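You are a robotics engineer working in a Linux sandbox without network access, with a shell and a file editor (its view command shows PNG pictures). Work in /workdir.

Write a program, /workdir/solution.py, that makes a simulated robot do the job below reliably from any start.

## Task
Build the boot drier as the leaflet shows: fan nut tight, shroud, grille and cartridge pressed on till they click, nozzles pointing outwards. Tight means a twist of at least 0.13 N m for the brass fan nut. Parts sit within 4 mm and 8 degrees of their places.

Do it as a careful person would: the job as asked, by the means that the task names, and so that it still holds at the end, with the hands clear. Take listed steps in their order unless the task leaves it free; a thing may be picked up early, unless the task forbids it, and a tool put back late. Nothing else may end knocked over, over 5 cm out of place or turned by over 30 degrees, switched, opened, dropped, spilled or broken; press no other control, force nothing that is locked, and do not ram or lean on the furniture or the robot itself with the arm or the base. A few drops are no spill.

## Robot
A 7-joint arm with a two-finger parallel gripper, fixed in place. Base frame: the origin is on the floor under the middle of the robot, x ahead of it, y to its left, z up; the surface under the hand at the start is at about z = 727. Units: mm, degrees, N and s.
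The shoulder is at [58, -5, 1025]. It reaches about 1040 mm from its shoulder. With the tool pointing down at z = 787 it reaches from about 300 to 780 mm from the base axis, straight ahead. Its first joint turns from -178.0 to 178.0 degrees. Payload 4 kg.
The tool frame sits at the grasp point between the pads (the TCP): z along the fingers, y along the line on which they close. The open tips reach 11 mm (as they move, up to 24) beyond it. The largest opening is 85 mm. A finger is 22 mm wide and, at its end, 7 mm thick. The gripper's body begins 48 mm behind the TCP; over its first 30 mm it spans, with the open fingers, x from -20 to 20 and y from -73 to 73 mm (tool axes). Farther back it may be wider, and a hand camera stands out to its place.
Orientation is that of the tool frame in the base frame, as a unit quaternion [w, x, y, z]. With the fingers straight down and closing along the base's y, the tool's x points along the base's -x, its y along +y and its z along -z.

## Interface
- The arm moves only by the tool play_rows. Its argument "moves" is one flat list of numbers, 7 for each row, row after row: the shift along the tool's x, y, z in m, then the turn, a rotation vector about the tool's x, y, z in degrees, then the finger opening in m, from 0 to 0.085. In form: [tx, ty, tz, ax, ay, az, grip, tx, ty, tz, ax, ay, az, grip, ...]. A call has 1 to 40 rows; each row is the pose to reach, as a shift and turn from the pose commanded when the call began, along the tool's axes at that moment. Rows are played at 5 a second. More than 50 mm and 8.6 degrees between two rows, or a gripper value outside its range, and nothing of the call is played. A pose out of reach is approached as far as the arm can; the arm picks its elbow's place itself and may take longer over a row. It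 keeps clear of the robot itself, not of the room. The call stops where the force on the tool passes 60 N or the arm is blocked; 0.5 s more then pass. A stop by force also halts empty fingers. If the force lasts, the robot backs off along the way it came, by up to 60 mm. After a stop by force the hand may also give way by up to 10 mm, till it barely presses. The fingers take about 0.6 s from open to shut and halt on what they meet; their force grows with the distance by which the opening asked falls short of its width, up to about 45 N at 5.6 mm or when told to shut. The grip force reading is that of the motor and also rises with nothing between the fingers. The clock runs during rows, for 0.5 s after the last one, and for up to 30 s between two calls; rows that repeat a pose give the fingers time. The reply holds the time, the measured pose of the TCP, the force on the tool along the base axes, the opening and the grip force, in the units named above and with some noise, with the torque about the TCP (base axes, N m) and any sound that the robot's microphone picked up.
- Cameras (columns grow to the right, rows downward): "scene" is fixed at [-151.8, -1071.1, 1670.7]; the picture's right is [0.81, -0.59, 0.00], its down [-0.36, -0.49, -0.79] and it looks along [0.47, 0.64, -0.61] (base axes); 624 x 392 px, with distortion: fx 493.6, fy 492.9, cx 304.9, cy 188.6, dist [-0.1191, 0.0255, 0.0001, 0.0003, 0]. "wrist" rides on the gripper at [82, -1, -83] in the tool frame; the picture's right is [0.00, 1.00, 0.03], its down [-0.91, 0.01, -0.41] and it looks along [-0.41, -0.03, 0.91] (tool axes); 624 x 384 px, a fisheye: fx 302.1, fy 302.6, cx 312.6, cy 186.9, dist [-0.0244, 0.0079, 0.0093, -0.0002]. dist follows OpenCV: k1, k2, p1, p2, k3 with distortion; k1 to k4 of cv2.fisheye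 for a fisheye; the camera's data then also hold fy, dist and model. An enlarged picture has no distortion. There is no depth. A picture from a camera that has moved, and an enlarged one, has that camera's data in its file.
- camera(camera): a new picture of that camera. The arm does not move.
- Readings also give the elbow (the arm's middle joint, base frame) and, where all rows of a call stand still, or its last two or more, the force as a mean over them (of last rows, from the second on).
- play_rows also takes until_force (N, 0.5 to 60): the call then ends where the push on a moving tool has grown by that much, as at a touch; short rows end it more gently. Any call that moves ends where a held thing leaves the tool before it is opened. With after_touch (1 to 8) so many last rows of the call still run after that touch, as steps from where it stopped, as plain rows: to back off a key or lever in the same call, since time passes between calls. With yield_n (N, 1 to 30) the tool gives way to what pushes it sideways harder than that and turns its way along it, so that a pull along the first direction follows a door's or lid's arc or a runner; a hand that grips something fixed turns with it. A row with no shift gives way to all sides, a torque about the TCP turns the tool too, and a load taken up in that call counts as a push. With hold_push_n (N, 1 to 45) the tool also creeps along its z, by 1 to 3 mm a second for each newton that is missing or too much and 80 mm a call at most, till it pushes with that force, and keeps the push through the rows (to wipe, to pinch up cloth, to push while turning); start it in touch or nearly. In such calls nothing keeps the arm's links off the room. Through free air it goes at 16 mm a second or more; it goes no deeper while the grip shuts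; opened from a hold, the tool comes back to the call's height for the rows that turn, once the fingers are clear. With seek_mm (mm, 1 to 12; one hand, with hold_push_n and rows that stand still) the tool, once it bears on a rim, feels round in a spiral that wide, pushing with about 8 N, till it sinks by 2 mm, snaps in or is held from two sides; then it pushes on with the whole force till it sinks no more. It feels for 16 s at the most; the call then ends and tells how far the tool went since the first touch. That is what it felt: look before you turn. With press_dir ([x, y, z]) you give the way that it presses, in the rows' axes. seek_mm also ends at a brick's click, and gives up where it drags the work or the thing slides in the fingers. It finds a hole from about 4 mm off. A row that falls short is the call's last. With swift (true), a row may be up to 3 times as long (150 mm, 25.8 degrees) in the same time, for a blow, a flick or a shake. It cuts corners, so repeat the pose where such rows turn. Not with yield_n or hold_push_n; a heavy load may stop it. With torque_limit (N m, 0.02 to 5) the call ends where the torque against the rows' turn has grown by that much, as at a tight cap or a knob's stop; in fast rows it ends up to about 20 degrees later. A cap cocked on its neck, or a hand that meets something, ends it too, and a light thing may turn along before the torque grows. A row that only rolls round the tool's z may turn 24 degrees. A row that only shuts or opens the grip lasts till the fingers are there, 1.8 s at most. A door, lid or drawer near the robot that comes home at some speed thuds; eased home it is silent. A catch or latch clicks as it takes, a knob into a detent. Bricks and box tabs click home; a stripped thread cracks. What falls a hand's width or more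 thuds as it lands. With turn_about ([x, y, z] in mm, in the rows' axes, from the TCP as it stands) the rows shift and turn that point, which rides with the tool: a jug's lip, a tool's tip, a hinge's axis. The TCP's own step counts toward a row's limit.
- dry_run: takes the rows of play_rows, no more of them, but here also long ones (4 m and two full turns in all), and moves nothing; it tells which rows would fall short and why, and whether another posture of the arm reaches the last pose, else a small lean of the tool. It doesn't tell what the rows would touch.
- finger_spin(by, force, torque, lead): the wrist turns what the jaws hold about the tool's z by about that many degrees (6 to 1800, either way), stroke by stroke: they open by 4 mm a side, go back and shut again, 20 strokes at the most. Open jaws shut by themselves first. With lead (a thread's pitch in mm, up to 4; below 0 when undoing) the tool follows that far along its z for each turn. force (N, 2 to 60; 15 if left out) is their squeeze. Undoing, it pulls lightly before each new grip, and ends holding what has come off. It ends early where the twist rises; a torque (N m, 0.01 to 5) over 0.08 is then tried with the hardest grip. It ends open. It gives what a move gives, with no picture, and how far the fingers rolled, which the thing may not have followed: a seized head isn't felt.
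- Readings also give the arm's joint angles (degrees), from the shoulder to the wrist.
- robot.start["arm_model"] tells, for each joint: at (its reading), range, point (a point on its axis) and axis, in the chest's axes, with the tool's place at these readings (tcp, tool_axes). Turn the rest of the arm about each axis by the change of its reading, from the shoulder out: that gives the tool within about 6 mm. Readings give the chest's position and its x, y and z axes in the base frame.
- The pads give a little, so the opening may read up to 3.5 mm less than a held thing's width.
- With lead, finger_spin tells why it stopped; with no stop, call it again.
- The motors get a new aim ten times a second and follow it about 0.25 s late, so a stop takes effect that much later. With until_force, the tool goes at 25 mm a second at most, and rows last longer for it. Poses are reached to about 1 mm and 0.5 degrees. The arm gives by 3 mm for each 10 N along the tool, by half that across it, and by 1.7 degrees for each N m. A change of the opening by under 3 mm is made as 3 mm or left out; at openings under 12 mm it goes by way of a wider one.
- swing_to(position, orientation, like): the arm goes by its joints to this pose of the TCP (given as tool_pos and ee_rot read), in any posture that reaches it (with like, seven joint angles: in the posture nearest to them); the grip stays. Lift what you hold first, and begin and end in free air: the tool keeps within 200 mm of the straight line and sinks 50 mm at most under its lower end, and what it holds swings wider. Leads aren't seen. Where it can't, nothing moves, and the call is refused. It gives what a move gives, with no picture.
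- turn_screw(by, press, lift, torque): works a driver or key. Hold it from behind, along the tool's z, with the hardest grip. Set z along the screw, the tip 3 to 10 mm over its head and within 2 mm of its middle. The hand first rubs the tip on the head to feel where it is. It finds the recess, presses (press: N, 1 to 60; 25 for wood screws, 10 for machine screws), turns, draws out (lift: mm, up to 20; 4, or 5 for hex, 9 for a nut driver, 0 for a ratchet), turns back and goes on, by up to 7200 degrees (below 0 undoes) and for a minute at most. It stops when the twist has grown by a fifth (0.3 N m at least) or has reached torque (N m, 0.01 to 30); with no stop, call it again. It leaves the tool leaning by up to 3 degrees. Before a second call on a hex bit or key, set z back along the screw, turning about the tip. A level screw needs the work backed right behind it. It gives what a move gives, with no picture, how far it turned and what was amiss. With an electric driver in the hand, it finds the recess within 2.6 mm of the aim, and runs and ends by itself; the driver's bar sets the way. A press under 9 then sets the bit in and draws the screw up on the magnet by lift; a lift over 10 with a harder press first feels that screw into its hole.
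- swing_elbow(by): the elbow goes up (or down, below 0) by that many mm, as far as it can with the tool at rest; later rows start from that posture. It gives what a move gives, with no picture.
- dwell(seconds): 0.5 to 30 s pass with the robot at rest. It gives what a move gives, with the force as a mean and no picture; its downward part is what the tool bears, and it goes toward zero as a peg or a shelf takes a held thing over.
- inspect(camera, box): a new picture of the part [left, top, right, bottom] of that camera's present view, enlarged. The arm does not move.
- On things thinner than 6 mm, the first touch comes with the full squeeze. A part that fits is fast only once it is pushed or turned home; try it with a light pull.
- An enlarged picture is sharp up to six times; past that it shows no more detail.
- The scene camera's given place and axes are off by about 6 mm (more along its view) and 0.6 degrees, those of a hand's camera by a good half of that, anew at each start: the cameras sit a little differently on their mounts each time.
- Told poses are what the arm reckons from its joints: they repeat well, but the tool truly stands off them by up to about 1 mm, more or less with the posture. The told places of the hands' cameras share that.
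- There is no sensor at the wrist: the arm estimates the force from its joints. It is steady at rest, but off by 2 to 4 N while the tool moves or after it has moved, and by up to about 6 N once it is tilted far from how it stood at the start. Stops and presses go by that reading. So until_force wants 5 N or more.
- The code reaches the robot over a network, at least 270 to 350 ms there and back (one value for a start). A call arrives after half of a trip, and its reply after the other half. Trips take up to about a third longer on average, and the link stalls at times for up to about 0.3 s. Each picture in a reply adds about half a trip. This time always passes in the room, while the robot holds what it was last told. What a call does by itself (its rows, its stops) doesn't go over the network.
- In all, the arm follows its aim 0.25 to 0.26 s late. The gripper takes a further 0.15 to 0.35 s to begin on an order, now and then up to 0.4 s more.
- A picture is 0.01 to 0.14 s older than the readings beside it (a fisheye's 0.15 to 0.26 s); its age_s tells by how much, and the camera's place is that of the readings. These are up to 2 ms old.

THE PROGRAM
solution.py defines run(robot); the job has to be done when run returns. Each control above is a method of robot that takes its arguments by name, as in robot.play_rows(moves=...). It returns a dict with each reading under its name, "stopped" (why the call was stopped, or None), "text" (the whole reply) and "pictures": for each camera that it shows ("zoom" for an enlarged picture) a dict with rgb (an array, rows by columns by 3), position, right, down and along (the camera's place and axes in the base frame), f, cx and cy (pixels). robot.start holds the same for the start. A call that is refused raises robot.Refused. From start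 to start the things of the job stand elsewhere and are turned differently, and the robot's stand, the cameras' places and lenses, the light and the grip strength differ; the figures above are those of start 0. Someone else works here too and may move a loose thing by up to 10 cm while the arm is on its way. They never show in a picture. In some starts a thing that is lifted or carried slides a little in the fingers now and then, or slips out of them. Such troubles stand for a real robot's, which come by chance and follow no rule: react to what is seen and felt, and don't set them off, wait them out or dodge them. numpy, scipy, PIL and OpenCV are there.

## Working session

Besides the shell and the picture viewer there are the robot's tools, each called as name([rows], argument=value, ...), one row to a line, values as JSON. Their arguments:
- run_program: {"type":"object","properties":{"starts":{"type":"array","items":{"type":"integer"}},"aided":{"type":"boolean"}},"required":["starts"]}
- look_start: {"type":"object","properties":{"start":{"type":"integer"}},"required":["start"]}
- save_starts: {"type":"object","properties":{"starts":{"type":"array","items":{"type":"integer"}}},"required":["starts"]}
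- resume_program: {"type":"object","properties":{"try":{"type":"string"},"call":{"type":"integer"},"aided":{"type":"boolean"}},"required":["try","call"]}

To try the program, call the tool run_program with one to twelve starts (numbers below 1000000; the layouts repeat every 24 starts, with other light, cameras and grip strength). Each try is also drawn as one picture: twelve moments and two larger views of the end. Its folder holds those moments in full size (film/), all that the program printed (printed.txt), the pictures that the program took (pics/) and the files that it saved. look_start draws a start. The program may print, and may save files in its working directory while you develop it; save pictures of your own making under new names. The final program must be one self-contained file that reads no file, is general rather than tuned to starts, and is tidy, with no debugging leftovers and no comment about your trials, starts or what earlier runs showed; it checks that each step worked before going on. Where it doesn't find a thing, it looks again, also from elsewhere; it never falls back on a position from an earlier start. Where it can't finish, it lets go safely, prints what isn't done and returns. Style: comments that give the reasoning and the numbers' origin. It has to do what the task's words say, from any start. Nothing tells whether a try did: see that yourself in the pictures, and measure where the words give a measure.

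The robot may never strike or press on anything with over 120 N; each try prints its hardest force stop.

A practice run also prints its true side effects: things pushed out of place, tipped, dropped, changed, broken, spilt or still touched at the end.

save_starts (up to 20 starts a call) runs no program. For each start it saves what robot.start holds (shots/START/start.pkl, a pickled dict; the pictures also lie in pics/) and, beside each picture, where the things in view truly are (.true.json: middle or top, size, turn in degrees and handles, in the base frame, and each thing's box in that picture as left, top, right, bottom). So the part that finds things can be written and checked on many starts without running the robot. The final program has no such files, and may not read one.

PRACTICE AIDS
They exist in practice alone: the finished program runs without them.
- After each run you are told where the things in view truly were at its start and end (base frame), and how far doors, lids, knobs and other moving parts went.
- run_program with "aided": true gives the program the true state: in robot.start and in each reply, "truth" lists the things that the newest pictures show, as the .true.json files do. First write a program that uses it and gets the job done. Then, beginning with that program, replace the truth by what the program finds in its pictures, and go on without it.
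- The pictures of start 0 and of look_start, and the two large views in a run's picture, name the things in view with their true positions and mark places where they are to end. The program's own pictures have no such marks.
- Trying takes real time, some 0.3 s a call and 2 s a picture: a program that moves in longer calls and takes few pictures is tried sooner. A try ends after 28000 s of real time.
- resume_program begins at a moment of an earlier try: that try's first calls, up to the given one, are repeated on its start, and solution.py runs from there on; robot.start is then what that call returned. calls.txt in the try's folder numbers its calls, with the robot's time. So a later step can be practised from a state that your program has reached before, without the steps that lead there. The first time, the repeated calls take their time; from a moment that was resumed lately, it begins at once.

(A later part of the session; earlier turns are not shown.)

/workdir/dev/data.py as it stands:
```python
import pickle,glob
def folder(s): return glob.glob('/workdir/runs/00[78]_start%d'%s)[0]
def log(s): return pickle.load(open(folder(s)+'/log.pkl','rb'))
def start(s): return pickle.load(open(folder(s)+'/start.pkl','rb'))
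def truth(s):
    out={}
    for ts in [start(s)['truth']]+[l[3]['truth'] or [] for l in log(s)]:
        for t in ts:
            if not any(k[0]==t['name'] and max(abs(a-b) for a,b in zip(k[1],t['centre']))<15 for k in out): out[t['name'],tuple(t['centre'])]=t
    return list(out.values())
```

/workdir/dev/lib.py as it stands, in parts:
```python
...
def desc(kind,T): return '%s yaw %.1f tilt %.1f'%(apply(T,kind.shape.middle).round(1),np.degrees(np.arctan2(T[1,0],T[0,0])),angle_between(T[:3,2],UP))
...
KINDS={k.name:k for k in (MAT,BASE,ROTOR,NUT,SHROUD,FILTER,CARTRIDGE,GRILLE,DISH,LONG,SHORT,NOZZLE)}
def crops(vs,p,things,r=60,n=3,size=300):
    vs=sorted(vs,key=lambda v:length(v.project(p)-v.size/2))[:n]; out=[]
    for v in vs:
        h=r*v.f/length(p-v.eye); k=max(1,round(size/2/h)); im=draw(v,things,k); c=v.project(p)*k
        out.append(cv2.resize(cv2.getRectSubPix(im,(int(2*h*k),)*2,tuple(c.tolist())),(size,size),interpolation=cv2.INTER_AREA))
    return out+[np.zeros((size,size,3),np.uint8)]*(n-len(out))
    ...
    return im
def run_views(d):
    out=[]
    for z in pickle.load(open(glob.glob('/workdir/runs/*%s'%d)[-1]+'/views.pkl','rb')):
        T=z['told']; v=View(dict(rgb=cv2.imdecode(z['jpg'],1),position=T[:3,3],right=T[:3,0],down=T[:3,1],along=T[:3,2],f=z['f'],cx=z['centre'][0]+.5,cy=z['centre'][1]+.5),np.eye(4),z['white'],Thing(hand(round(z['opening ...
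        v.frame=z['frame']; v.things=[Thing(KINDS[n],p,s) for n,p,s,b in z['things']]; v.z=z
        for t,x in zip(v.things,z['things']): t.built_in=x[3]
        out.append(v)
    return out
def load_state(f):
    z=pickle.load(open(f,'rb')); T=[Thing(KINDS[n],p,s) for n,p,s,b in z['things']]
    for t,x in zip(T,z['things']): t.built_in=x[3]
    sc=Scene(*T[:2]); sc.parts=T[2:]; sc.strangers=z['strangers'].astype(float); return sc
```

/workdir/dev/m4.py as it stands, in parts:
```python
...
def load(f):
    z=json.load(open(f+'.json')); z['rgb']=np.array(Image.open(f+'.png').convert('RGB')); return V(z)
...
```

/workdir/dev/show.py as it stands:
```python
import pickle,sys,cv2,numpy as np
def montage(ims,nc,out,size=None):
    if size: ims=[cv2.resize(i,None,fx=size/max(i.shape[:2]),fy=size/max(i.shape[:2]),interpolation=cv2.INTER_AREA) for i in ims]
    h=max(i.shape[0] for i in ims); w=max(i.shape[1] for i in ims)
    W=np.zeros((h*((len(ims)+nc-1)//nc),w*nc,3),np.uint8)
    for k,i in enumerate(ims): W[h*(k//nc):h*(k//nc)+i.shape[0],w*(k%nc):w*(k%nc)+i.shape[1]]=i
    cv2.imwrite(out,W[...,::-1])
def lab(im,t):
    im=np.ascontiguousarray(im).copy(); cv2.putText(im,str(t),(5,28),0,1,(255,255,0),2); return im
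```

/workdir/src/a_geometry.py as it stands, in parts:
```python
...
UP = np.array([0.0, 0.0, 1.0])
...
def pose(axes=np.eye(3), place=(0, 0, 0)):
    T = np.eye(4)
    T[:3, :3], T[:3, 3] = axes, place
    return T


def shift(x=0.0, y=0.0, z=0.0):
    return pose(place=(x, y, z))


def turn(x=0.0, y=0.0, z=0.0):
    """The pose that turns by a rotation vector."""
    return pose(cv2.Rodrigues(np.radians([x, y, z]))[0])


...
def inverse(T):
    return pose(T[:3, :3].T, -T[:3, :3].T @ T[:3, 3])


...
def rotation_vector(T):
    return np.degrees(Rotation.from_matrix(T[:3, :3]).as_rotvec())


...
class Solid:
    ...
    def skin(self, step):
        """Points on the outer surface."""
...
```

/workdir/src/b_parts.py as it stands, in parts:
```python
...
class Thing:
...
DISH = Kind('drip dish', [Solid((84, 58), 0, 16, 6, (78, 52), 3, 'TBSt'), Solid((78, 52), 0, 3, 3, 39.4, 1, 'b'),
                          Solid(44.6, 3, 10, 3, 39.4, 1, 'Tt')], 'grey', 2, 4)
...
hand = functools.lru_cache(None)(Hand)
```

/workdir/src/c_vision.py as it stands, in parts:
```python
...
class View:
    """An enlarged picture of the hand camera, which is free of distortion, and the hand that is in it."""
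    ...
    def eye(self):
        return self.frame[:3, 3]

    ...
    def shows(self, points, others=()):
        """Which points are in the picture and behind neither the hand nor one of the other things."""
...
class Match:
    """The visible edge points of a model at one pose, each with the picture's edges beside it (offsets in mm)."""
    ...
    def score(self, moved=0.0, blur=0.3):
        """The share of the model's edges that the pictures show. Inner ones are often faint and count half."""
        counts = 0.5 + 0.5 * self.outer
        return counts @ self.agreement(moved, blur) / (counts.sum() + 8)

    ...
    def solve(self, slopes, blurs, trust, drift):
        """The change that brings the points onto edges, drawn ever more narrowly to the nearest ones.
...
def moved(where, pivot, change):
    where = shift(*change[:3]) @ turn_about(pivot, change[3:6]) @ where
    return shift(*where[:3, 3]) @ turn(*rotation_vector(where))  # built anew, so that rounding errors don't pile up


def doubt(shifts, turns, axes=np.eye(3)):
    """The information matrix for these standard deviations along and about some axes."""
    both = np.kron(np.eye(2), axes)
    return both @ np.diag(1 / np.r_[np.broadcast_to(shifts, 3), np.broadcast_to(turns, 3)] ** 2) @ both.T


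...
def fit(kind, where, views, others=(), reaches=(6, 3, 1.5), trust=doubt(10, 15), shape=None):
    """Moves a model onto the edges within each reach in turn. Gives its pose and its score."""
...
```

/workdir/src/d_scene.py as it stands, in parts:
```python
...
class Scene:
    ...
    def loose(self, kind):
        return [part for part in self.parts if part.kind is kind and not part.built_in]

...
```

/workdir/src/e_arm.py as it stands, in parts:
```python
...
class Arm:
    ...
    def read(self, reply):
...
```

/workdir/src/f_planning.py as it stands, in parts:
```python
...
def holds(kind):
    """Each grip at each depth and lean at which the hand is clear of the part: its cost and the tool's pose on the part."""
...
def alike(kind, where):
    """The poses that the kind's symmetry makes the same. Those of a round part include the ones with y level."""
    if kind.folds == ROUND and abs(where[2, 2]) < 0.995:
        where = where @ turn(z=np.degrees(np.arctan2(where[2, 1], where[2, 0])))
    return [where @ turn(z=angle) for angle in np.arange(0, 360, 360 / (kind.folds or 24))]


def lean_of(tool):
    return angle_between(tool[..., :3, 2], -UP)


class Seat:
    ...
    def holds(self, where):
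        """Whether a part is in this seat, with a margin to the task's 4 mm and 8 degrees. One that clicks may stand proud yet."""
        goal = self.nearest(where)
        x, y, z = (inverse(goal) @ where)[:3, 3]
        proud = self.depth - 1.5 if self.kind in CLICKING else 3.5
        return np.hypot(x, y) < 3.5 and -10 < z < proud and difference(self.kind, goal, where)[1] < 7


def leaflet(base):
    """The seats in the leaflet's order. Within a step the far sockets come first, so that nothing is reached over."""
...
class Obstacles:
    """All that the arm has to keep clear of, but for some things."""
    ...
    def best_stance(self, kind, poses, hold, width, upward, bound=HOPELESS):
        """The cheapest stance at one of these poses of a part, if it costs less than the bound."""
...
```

View /workdir/m.png

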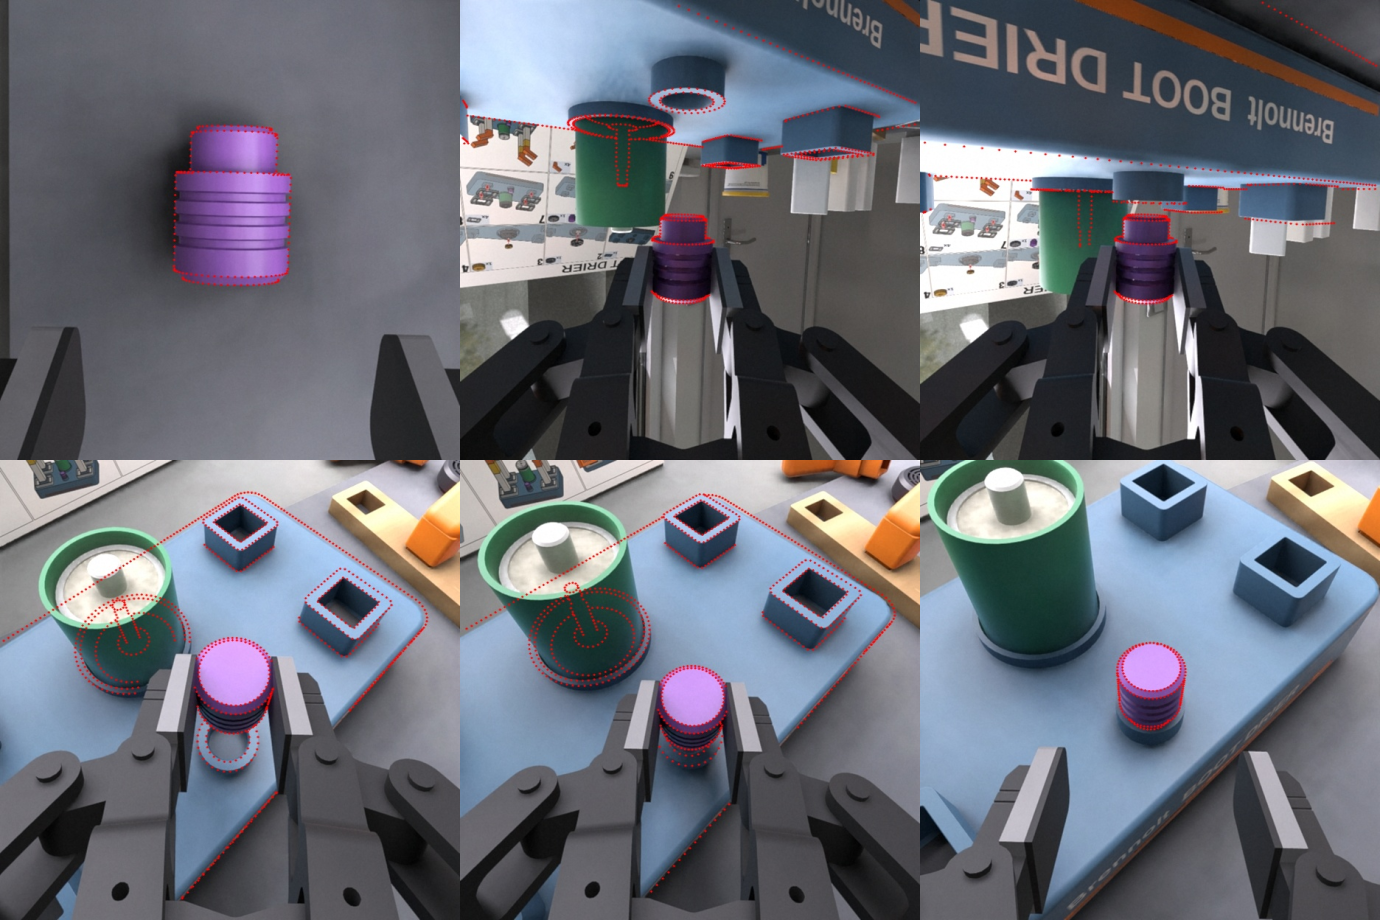

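```bash
cd /workdir && grep " update " runs/018_start75/out.txt | head -14 | cut -c1-260; cat > /tmp/a.py <<'EOF'
exec(open('dev/lib.py').read())
V=run_views('018_start75')
d=[t for t in V[185].things if t.kind is DISH and not t.built_in][0]; print(desc(DISH,d.pose))
idx=[i for i,v in enumerate(V[:185]) if v.shows(d.skin[::5]).mean()>.7]; print(idx)
ims=[crops([V[i]],d.middle,[],80,1,230)[0] for i in idx[:12]]
ims+=[ims[0]*0]*(12-len(ims))
cv2.imwrite('m.png',np.vstack([np.hstack(ims[:6]),np.hstack(ims[6:])])[...,::-1])
EOF
OMP_NUM_THREADS=1 python /tmp/a.py
```

```text
#79 145s/236 update 15 base 0.74 mat 0.41 shr 0.48 sho 0.46 noz 0.45 noz 0.53 noz 0.41 noz 0.53 nut 0.40 gri 0.59 dri 0.56 dri 0.63 dri 0.54 dri 0.55 lon 0.46 lon 0.57 lon 0.42 lon 0.55 fil 0.48 rot 0.56 MISSING ['short duct', 'cartridge']
#91 200s/277 update 3 base 0.74 mat 0.41 shr 0.48 noz 0.45 noz 0.53 noz 0.41 noz 0.53 nut 0.40 gri 0.59 dri 0.63 dri 0.54 dri 0.55 lon 0.64 lon 0.42 fil 0.48 rot 0.56 lon 0.62 MISSING ['short duct', 'cartridge']
#104 245s/311 update 3 base 0.74 mat 0.41 shr 0.48 noz 0.45 noz 0.53 noz 0.41 noz 0.53 nut 0.40 gri 0.59 dri 0.63 dri 0.55 lon 0.64 lon 0.42 fil 0.48 rot 0.56 lon 0.62 MISSING ['short duct', 'cartridge']
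#118 288s/348 update 3 base 0.74 mat 0.41 shr 0.48 noz 0.59 noz 0.41 noz 0.64 nut 0.40 gri 0.59 dri 0.63 dri 0.55 lon 0.64 fil 0.62 rot 0.56 lon 0.62 noz 0.57 car 0.52 lon 0.42 MISSING ['short duct']
#130 330s/383 update 3 base 0.74 mat 0.41 shr 0.48 noz 0.59 noz 0.41 noz 0.64 nut 0.40 gri 0.59 dri 0.63 dri 0.55 lon 0.64 fil 0.62 rot 0.56 lon 0.62 noz 0.57 MISSING ['short duct', 'long duct']
#144 378s/418 update 3 base 0.74 mat 0.41 shr 0.57 noz 0.59 noz 0.64 gri 0.59 dri 0.63 dri 0.55 lon 0.64 fil 0.62 rot 0.56 lon 0.62 noz 0.57 noz 0.54 nut 0.41 MISSING ['short duct', 'long duct']
#158 424s/462 update 3 base 0.74 mat 0.41 shr 0.57 noz 0.59 gri 0.59 dri 0.63 dri 0.55 lon 0.64 fil 0.62 rot 0.56 lon 0.62 noz 0.57 car 0.55 nut 0.41 MISSING ['short duct', 'nozzle', 'long duct']
#172 477s/499 update 3 base 0.74 mat 0.41 shr 0.60 noz 0.59 gri 0.59 dri 0.63 dri 0.55 lon 0.64 fil 0.62 rot 0.56 lon 0.62 noz 0.57 car 0.55 nut 0.49 MISSING ['short duct', 'nozzle', 'long duct']
#185 520s/529 update 3 base 0.74 mat 0.41 shr 0.60 noz 0.59 gri 0.59 dri 0.63 dri 0.55 lon 0.64 fil 0.62 rot 0.56 noz 0.57 car 0.55 nut 0.49 lon 0.64 sho 0.54 MISSING ['nozzle']
#231 601s/666 update 15 base 0.74 mat 0.41 sho 0.44 gri 0.61 dri 0.54 dri 0.57 fil 0.48 rot 0.56 dri 0.55 nut 0.48 lon 0.47 sho 0.43 shr 0.42 noz 0.51 noz 0.52 noz 0.56 noz 0.52 dri 0.65 lon 0.41 lon 0.55 lon 0.47 MISSING ['cartridge']
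#243 653s/705 update 3 base 0.74 mat 0.41 sho 0.44 gri 0.61 dri 0.57 fil 0.48 rot 0.56 dri 0.55 nut 0.48 lon 0.47 sho 0.43 shr 0.42 noz 0.63 noz 0.56 dri 0.65 lon 0.41 lon 0.55 lon 0.47 noz 0.64 MISSING ['cartridge']
#257 695s/746 update 3 base 0.74 mat 0.41 sho 0.44 gri 0.61 dri 0.57 rot 0.56 dri 0.55 nut 0.48 lon 0.47 sho 0.43 noz 0.63 noz 0.56 dri 0.65 lon 0.41 lon 0.55 lon 0.47 noz 0.64 shr 0.54 car 0.64 MISSING []
#270 741s/780 update 3 base 0.74 mat 0.41 sho 0.44 gri 0.61 dri 0.57 rot 0.56 dri 0.55 nut 0.48 lon 0.59 sho 0.49 noz 0.63 noz 0.56 dri 0.65 noz 0.64 shr 0.54 car 0.64 lon 0.62 lon 0.58 MISSING []
#282 773s/799 update 3 base 0.74 mat 0.41 gri 0.61 dri 0.57 rot 0.56 dri 0.55 nut 0.48 lon 0.59 sho 0.49 noz 0.63 noz 0.56 dri 0.65 noz 0.64 shr 0.54 car 0.64 lon 0.62 lon 0.58 MISSING []
[428.8 197.9 729.4] yaw -79.9 tilt 0.4
[1, 2, 3, 7, 8, 9, 26, 27, 28, 48, 51, 52, 53, 81, 168, 171, 172, 173, 182, 183, 184]
```

View /workdir/m.png

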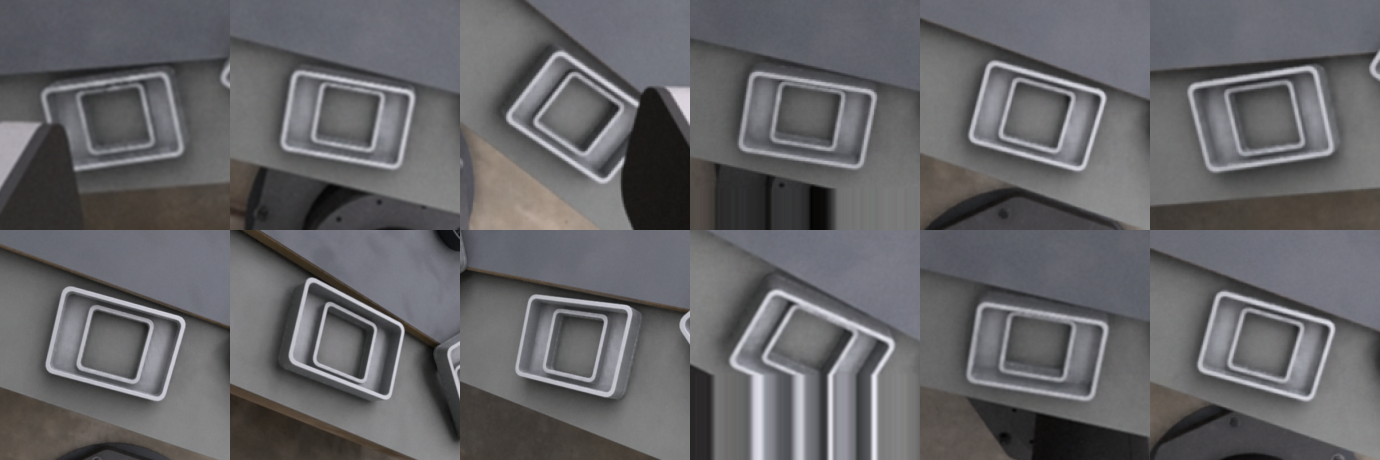

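```bash
cd /workdir && cat > /tmp/a.py <<'EOF'
exec(open('dev/lib.py').read())
def calib2(things, views, error, reaches=(4,3,2,1.5,1.5), extra=False):
    n=len(things); drift=np.zeros(6*n+6)
    trust=np.kron(np.diag([1]*n+[0]),doubt(20,5))+np.kron(np.diag([0]*n+[1]),doubt((4,4,6),.6))
    for reach in reaches:
        ms=[Match(t.kind,t.pose,views,[o for o in things if o is not t],reach,t.kind.marks) for t in things]
        m=copy.copy(ms[0])
        for a in 'points across outer pixel frames offsets weights pulls'.split(): setattr(m,a,np.concatenate([getattr(x,a) for x in ms]))
        from scipy.linalg import block_diag
        lever = np.radians(np.cross(m.points - m.frames[:, :3, 3], m.across))
        mount = np.hstack([-np.einsum('nij,ni->nj', m.frames[:, :3, :3], v) for v in (m.across, lever)])
        S=np.c_[block_diag(*[x.slopes for x in ms]),mount]
        ch=m.solve(S,reach*np.array([.5,.5,.4,.3,.25,.2]),trust,drift); drift+=ch
        for i,(t,x) in enumerate(zip(things,ms)): t.pose=moved(t.pose,x.pivot,ch[6*i:])
        error=error@shift(*ch[-6:-3])@turn(*ch[-3:])
        for v in views: v.frame=v.told@error
    return error
for run in ('018_start75','018_start72','018_start85'):
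    V=run_views(run); k=[i for i,v in enumerate(V) if v.z['load']][0]-1 if run!='018_start85' else 24
    T=V[k].things; err=inverse(V[k].told)@V[k].frame; vs=V[3:23]
    for v in vs: v.frame=v.told@err
    def sc(): return np.array([fit(t.kind,t.pose,vs[:15],[o for o in T if o is not t],(3,2),doubt(3,4))[1] for t in T])
    print(run,err[:3,3],rotation_vector(err),sc())
    e=calib2(T[:2],vs,err); print('  base+mat',e[:3,3],rotation_vector(e),sc())
    e=calib2(T,vs,e); print('  all',e[:3,3],rotation_vector(e),sc())
    # per-view residual shift
    out=[]
    for v in vs[:15]:
        ms=[Match(t.kind,t.pose,[v],[o for o in T if o is not t],3,t.kind.marks) for t in T]; m=copy.copy(ms[0])
        for a in 'points across outer pixel frames offsets weights pulls'.split(): setattr(m,a,np.concatenate([getattr(x,a) for x in ms]))
        lever = np.radians(np.cross(m.points - m.frames[:, :3, 3], m.across))
        S = np.hstack([-np.einsum('nij,ni->nj', m.frames[:, :3, :3], w) for w in (m.across, lever)])
        ch=m.solve(S,3*np.array([.5,.5,.4,.3,.25,.2]),doubt(2,(.01,.01,.3)),np.zeros(6)); out.append([*ch[[0,1,2,5]],m.score(),m.score(S@ch)])
    print(np.array(out).T)
EOF
OMP_NUM_THREADS=1 python /tmp/a.py
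```

```text
bash:  5948 Killed                     OMP_NUM_THREADS=1 python /tmp/a.py
```

```bash
cd /workdir && free -m | head -2; python - <<'EOF'
s=open('dev/lib.py').read()
a=s.index('def run_views'); b=s.index('def load_state')
s=s[:a]+'''class run_views:
    def __init__(s,d): s.Z=pickle.load(open(glob.glob('/workdir/runs/*%s'%d)[-1]+'/views.pkl','rb')); s.c={}
    def __len__(s): return len(s.Z)
    def __getitem__(s,i):
        if isinstance(i,slice): return [s[k] for k in range(len(s))[i]]
        if i not in s.c:
            z=s.Z[i]; T=z['told']; v=View(dict(rgb=cv2.imdecode(z['jpg'],1),position=T[:3,3],right=T[:3,0],down=T[:3,1],along=T[:3,2],f=z['f'],cx=z['centre'][0]+.5,cy=z['centre'][1]+.5),np.eye(4),z['white'],Thing(hand(round(z['opening'])),z['tool']))
            v.frame=z['frame']; v.things=[Thing(KINDS[n],p,c) for n,p,c,b in z['things']]; v.z=z
            for t,x in zip(v.things,z['things']): t.built_in=x[3]
            if len(s.c)>40: s.c.pop(next(iter(s.c)))
            s.c[i]=v
        return s.c[i]
'''+s[b:]
open('dev/lib.py','w').write(s)
EOF
sed -i "s/for i,v in enumerate(V) if v.z\['load'\]/for i,z in enumerate(V.Z) if z['load']/" /tmp/a.py; OMP_NUM_THREADS=1 python /tmp/a.py; du -sh runs; df -h . | tail -1
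```

```text
               total        used        free      shared  buff/cache   available
Mem:            3983         237        3846          13          46        3745
018_start75 [-2.94 -0.05  0.07] [ 0.03  0.25 -0.04] [0.45 0.41 0.46 0.58 0.55 0.48 0.56 0.56 0.47 0.45 0.39 0.53 0.51 0.54 0.65 0.47 0.06 0.49 0.24 0.46 0.56 0.11]
  base+mat [-2.91  0.92  0.21] [0.21 0.17 0.32] [0.63 0.52 0.7  0.88 0.76 0.69 0.62 0.77 0.56 0.68 0.63 0.66 0.7  0.68 0.79 0.65 0.06 0.73 0.13 0.71 0.79 0.13]
  all [-2.89  0.69  0.14] [0.18 0.17 0.32] [0.63 0.52 0.71 0.88 0.76 0.69 0.61 0.77 0.56 0.69 0.63 0.66 0.7  0.68 0.79 0.65 0.06 0.73 0.18 0.72 0.79 0.14]
[[-0.34 -0.3  -0.57 -0.28 -0.12 -0.22 -0.13 -0.01  0.24  0.11 -0.11  0.23  0.44  0.41  0.1 ]
 [-0.07  0.02  0.06 -0.24  0.13 -0.37 -0.4   0.06 -0.18  0.01 -0.15 -0.23 -0.06  0.04 -0.47]
 [-0.19 -0.41  0.36 -0.37 -0.19  0.47  0.11 -0.08 -0.75  0.    0.03  0.26 -0.54 -0.69 -1.4 ]
 [-0.01 -0.06 -0.14 -0.07  0.01 -0.02  0.04  0.02 -0.07  0.04  0.   -0.02 -0.03 -0.02 -0.12]
 [ 0.74  0.71  0.59  0.65  0.7   0.68  0.69  0.73  0.57  0.64  0.7   0.67  0.57  0.62  0.68]
 [ 0.75  0.7   0.58  0.65  0.71  0.72  0.74  0.73  0.61  0.65  0.71  0.69  0.59  0.65  0.74]]
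018_start72 [-4.91 -0.07 -2.6 ] [ 0.09 -0.15  0.21] [0.76 0.56 0.79 0.74 0.78 0.73 0.65 0.5  0.62 0.89 0.85 0.79 0.83 0.82 0.81 0.78 0.81 0.73 0.75 0.63 0.62 0.67]
  base+mat [-4.91 -0.3  -2.63] [ 0.05 -0.15  0.19] [0.76 0.56 0.79 0.74 0.78 0.74 0.66 0.5  0.63 0.9  0.85 0.8  0.83 0.81 0.81 0.78 0.82 0.73 0.75 0.64 0.61 0.68]
  all [-5.11 -0.38 -2.62] [ 0.04 -0.13  0.2 ] [0.76 0.56 0.79 0.73 0.78 0.74 0.66 0.5  0.6  0.9  0.85 0.8  0.83 0.81 0.82 0.79 0.82 0.73 0.75 0.64 0.62 0.68]
[[-0.09 -0.    0.08 -0.04 -0.25 -0.12 -0.25  0.04  0.06  0.05 -0.11 -0.31  0.05  0.18  0.01]
 [ 0.06  0.06 -0.14 -0.15  0.    0.1   0.05 -0.11  0.09 -0.1   0.02  0.08 -0.22 -0.06 -0.04]
 [-0.13 -0.47 -0.5  -0.36 -0.08 -0.08  0.26 -0.1  -0.15 -0.    0.06  0.43 -0.01  0.2   0.29]
 [-0.01  0.03  0.02  0.01  0.04  0.01  0.01 -0.02 -0.03 -0.   -0.01  0.   -0.01 -0.01  0.03]
 [ 0.8   0.78  0.77  0.8   0.77  0.8   0.77  0.81  0.8   0.74  0.77  0.68  0.71  0.72  0.8 ]
 [ 0.8   0.79  0.78  0.8   0.79  0.8   0.78  0.81  0.81  0.75  0.77  0.71  0.72  0.72  0.8 ]]
018_start85 [1.46 2.21 7.05] [-0.08 -0.43 -0.06] [0.62 0.48 0.56 0.58 0.59 0.58 0.64 0.71 0.51 0.53 0.64 0.69 0.65 0.71 0.66 0.68 0.61 0.65 0.64 0.6  0.57 0.51]
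  base+mat [1.74 2.72 7.31] [ 0.02 -0.53  0.17] [0.77 0.58 0.77 0.72 0.69 0.73 0.76 0.81 0.57 0.56 0.89 0.85 0.83 0.81 0.81 0.81 0.8  0.83 0.8  0.7  0.67 0.69]
  all [1.88 2.84 7.28] [ 0.04 -0.55  0.16] [0.77 0.58 0.77 0.72 0.69 0.73 0.76 0.8  0.58 0.59 0.89 0.85 0.83 0.81 0.82 0.81 0.8  0.83 0.8  0.7  0.67 0.7 ]
[[-0.17 -0.12 -0.06 -0.08  0.    0.07  0.18 -0.03  0.01  0.03  0.24 -0.12  0.06 -0.02 -0.16]
 [ 0.05 -0.08 -0.17  0.02  0.06 -0.05  0.06  0.02  0.25 -0.16  0.    0.11 -0.15  0.07  0.05]
 [-0.06 -0.28 -0.56 -0.09  0.07 -0.18 -0.31  0.02 -0.13  0.2  -0.1   0.06  0.15  0.01  0.32]
 [-0.01 -0.    0.06 -0.02 -0.01 -0.02  0.02 -0.01  0.01 -0.01 -0.   -0.01 -0.   -0.    0.02]
 [ 0.79  0.79  0.75  0.79  0.79  0.8   0.79  0.81  0.76  0.79  0.77  0.75  0.75  0.77  0.76]
 [ 0.8   0.79  0.76  0.79  0.79  0.8   0.8   0.81  0.78  0.8   0.79  0.76  0.75  0.77  0.78]]
2.6G	runs
/dev/vda        252G  4.1G   78G   6% /
```

```bash
cd /workdir
cat > /tmp/a.py <<'EOF'
exec(open('dev/lib.py').read())
for f in (744,873):
    sc=load_state('runs/018_start75/state%d.pkl'%f); d=sc.loose(DISH)[0]; print(desc(DISH,d.pose))
    seat=[s for s in leaflet(sc.base) if s.kind is DISH][-1]; ob=Obstacles(sc,d)
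    for c,g,h in holds(DISH):
        a=ob.best_stance(DISH,np.array(alike(DISH,d.pose)),h,g.width,UP); b=ob.best_stance(DISH,seat.goals,h,g.width,seat.upward)
        if a: print(g.width,g.frame[0,3],round(lean_of(a.tool)),a and round(a.cost,1),b and round(b.cost,1),end=' | ')
    print()
EOF
OMP_NUM_THREADS=1 python /tmp/a.py
```

```text
[ 658.4 -579.7  749.3] yaw 163.5 tilt 146.2

[428.8 197.9 729.4] yaw -79.9 tilt 0.4
3 40.5 23 0.7 1.5 | 3 40.5 15 0.7 1.3 | 3 40.5 8 0.6 1.0 | 3 40.5 0 0.6 1.0 | 3 40.5 0 0.6 1.0 | 3 40.5 7 1.0 1.0 | 3 40.5 15 1.4 1.1 | 3 40.5 23 1.5 1.6 | 3 40.5 23 0.7 1.6 | 3 40.5 15 0.7 1.7 | 3 40.5 8 0.6 1.0 | 3 40.5 0 0.6 1.0 | 3 40.5 0 0.6 1.0 | 3 40.5 8 1.0 1.0 | 3 40.5 15 1.1 1.1 | 3 40.5 23 1.3 1.4 | 
```

```bash
cd /workdir && cat > /tmp/a.py <<'EOF'
exec(open('dev/lib.py').read())
V=run_views('018_start75'); sc=load_state('runs/018_start75/state744.pkl'); d=sc.loose(DISH)[0]; print(d.score)
for i,z in enumerate(V.Z):
    x=[(round(s,2),p[:3,3].round()) for n,p,s,b in z['things'] if n=='drip dish' and p[1,3]<-400]
    if x: print(i,x); break
cv2.imwrite('m.png',np.hstack(crops(V[i-15:i],d.middle,[d],110,3,330))[...,::-1])
EOF
OMP_NUM_THREADS=1 python /tmp/a.py
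```

```text
0.6595523562292035
65 [(np.float64(0.66), array([ 659., -584.,  756.]))]
```

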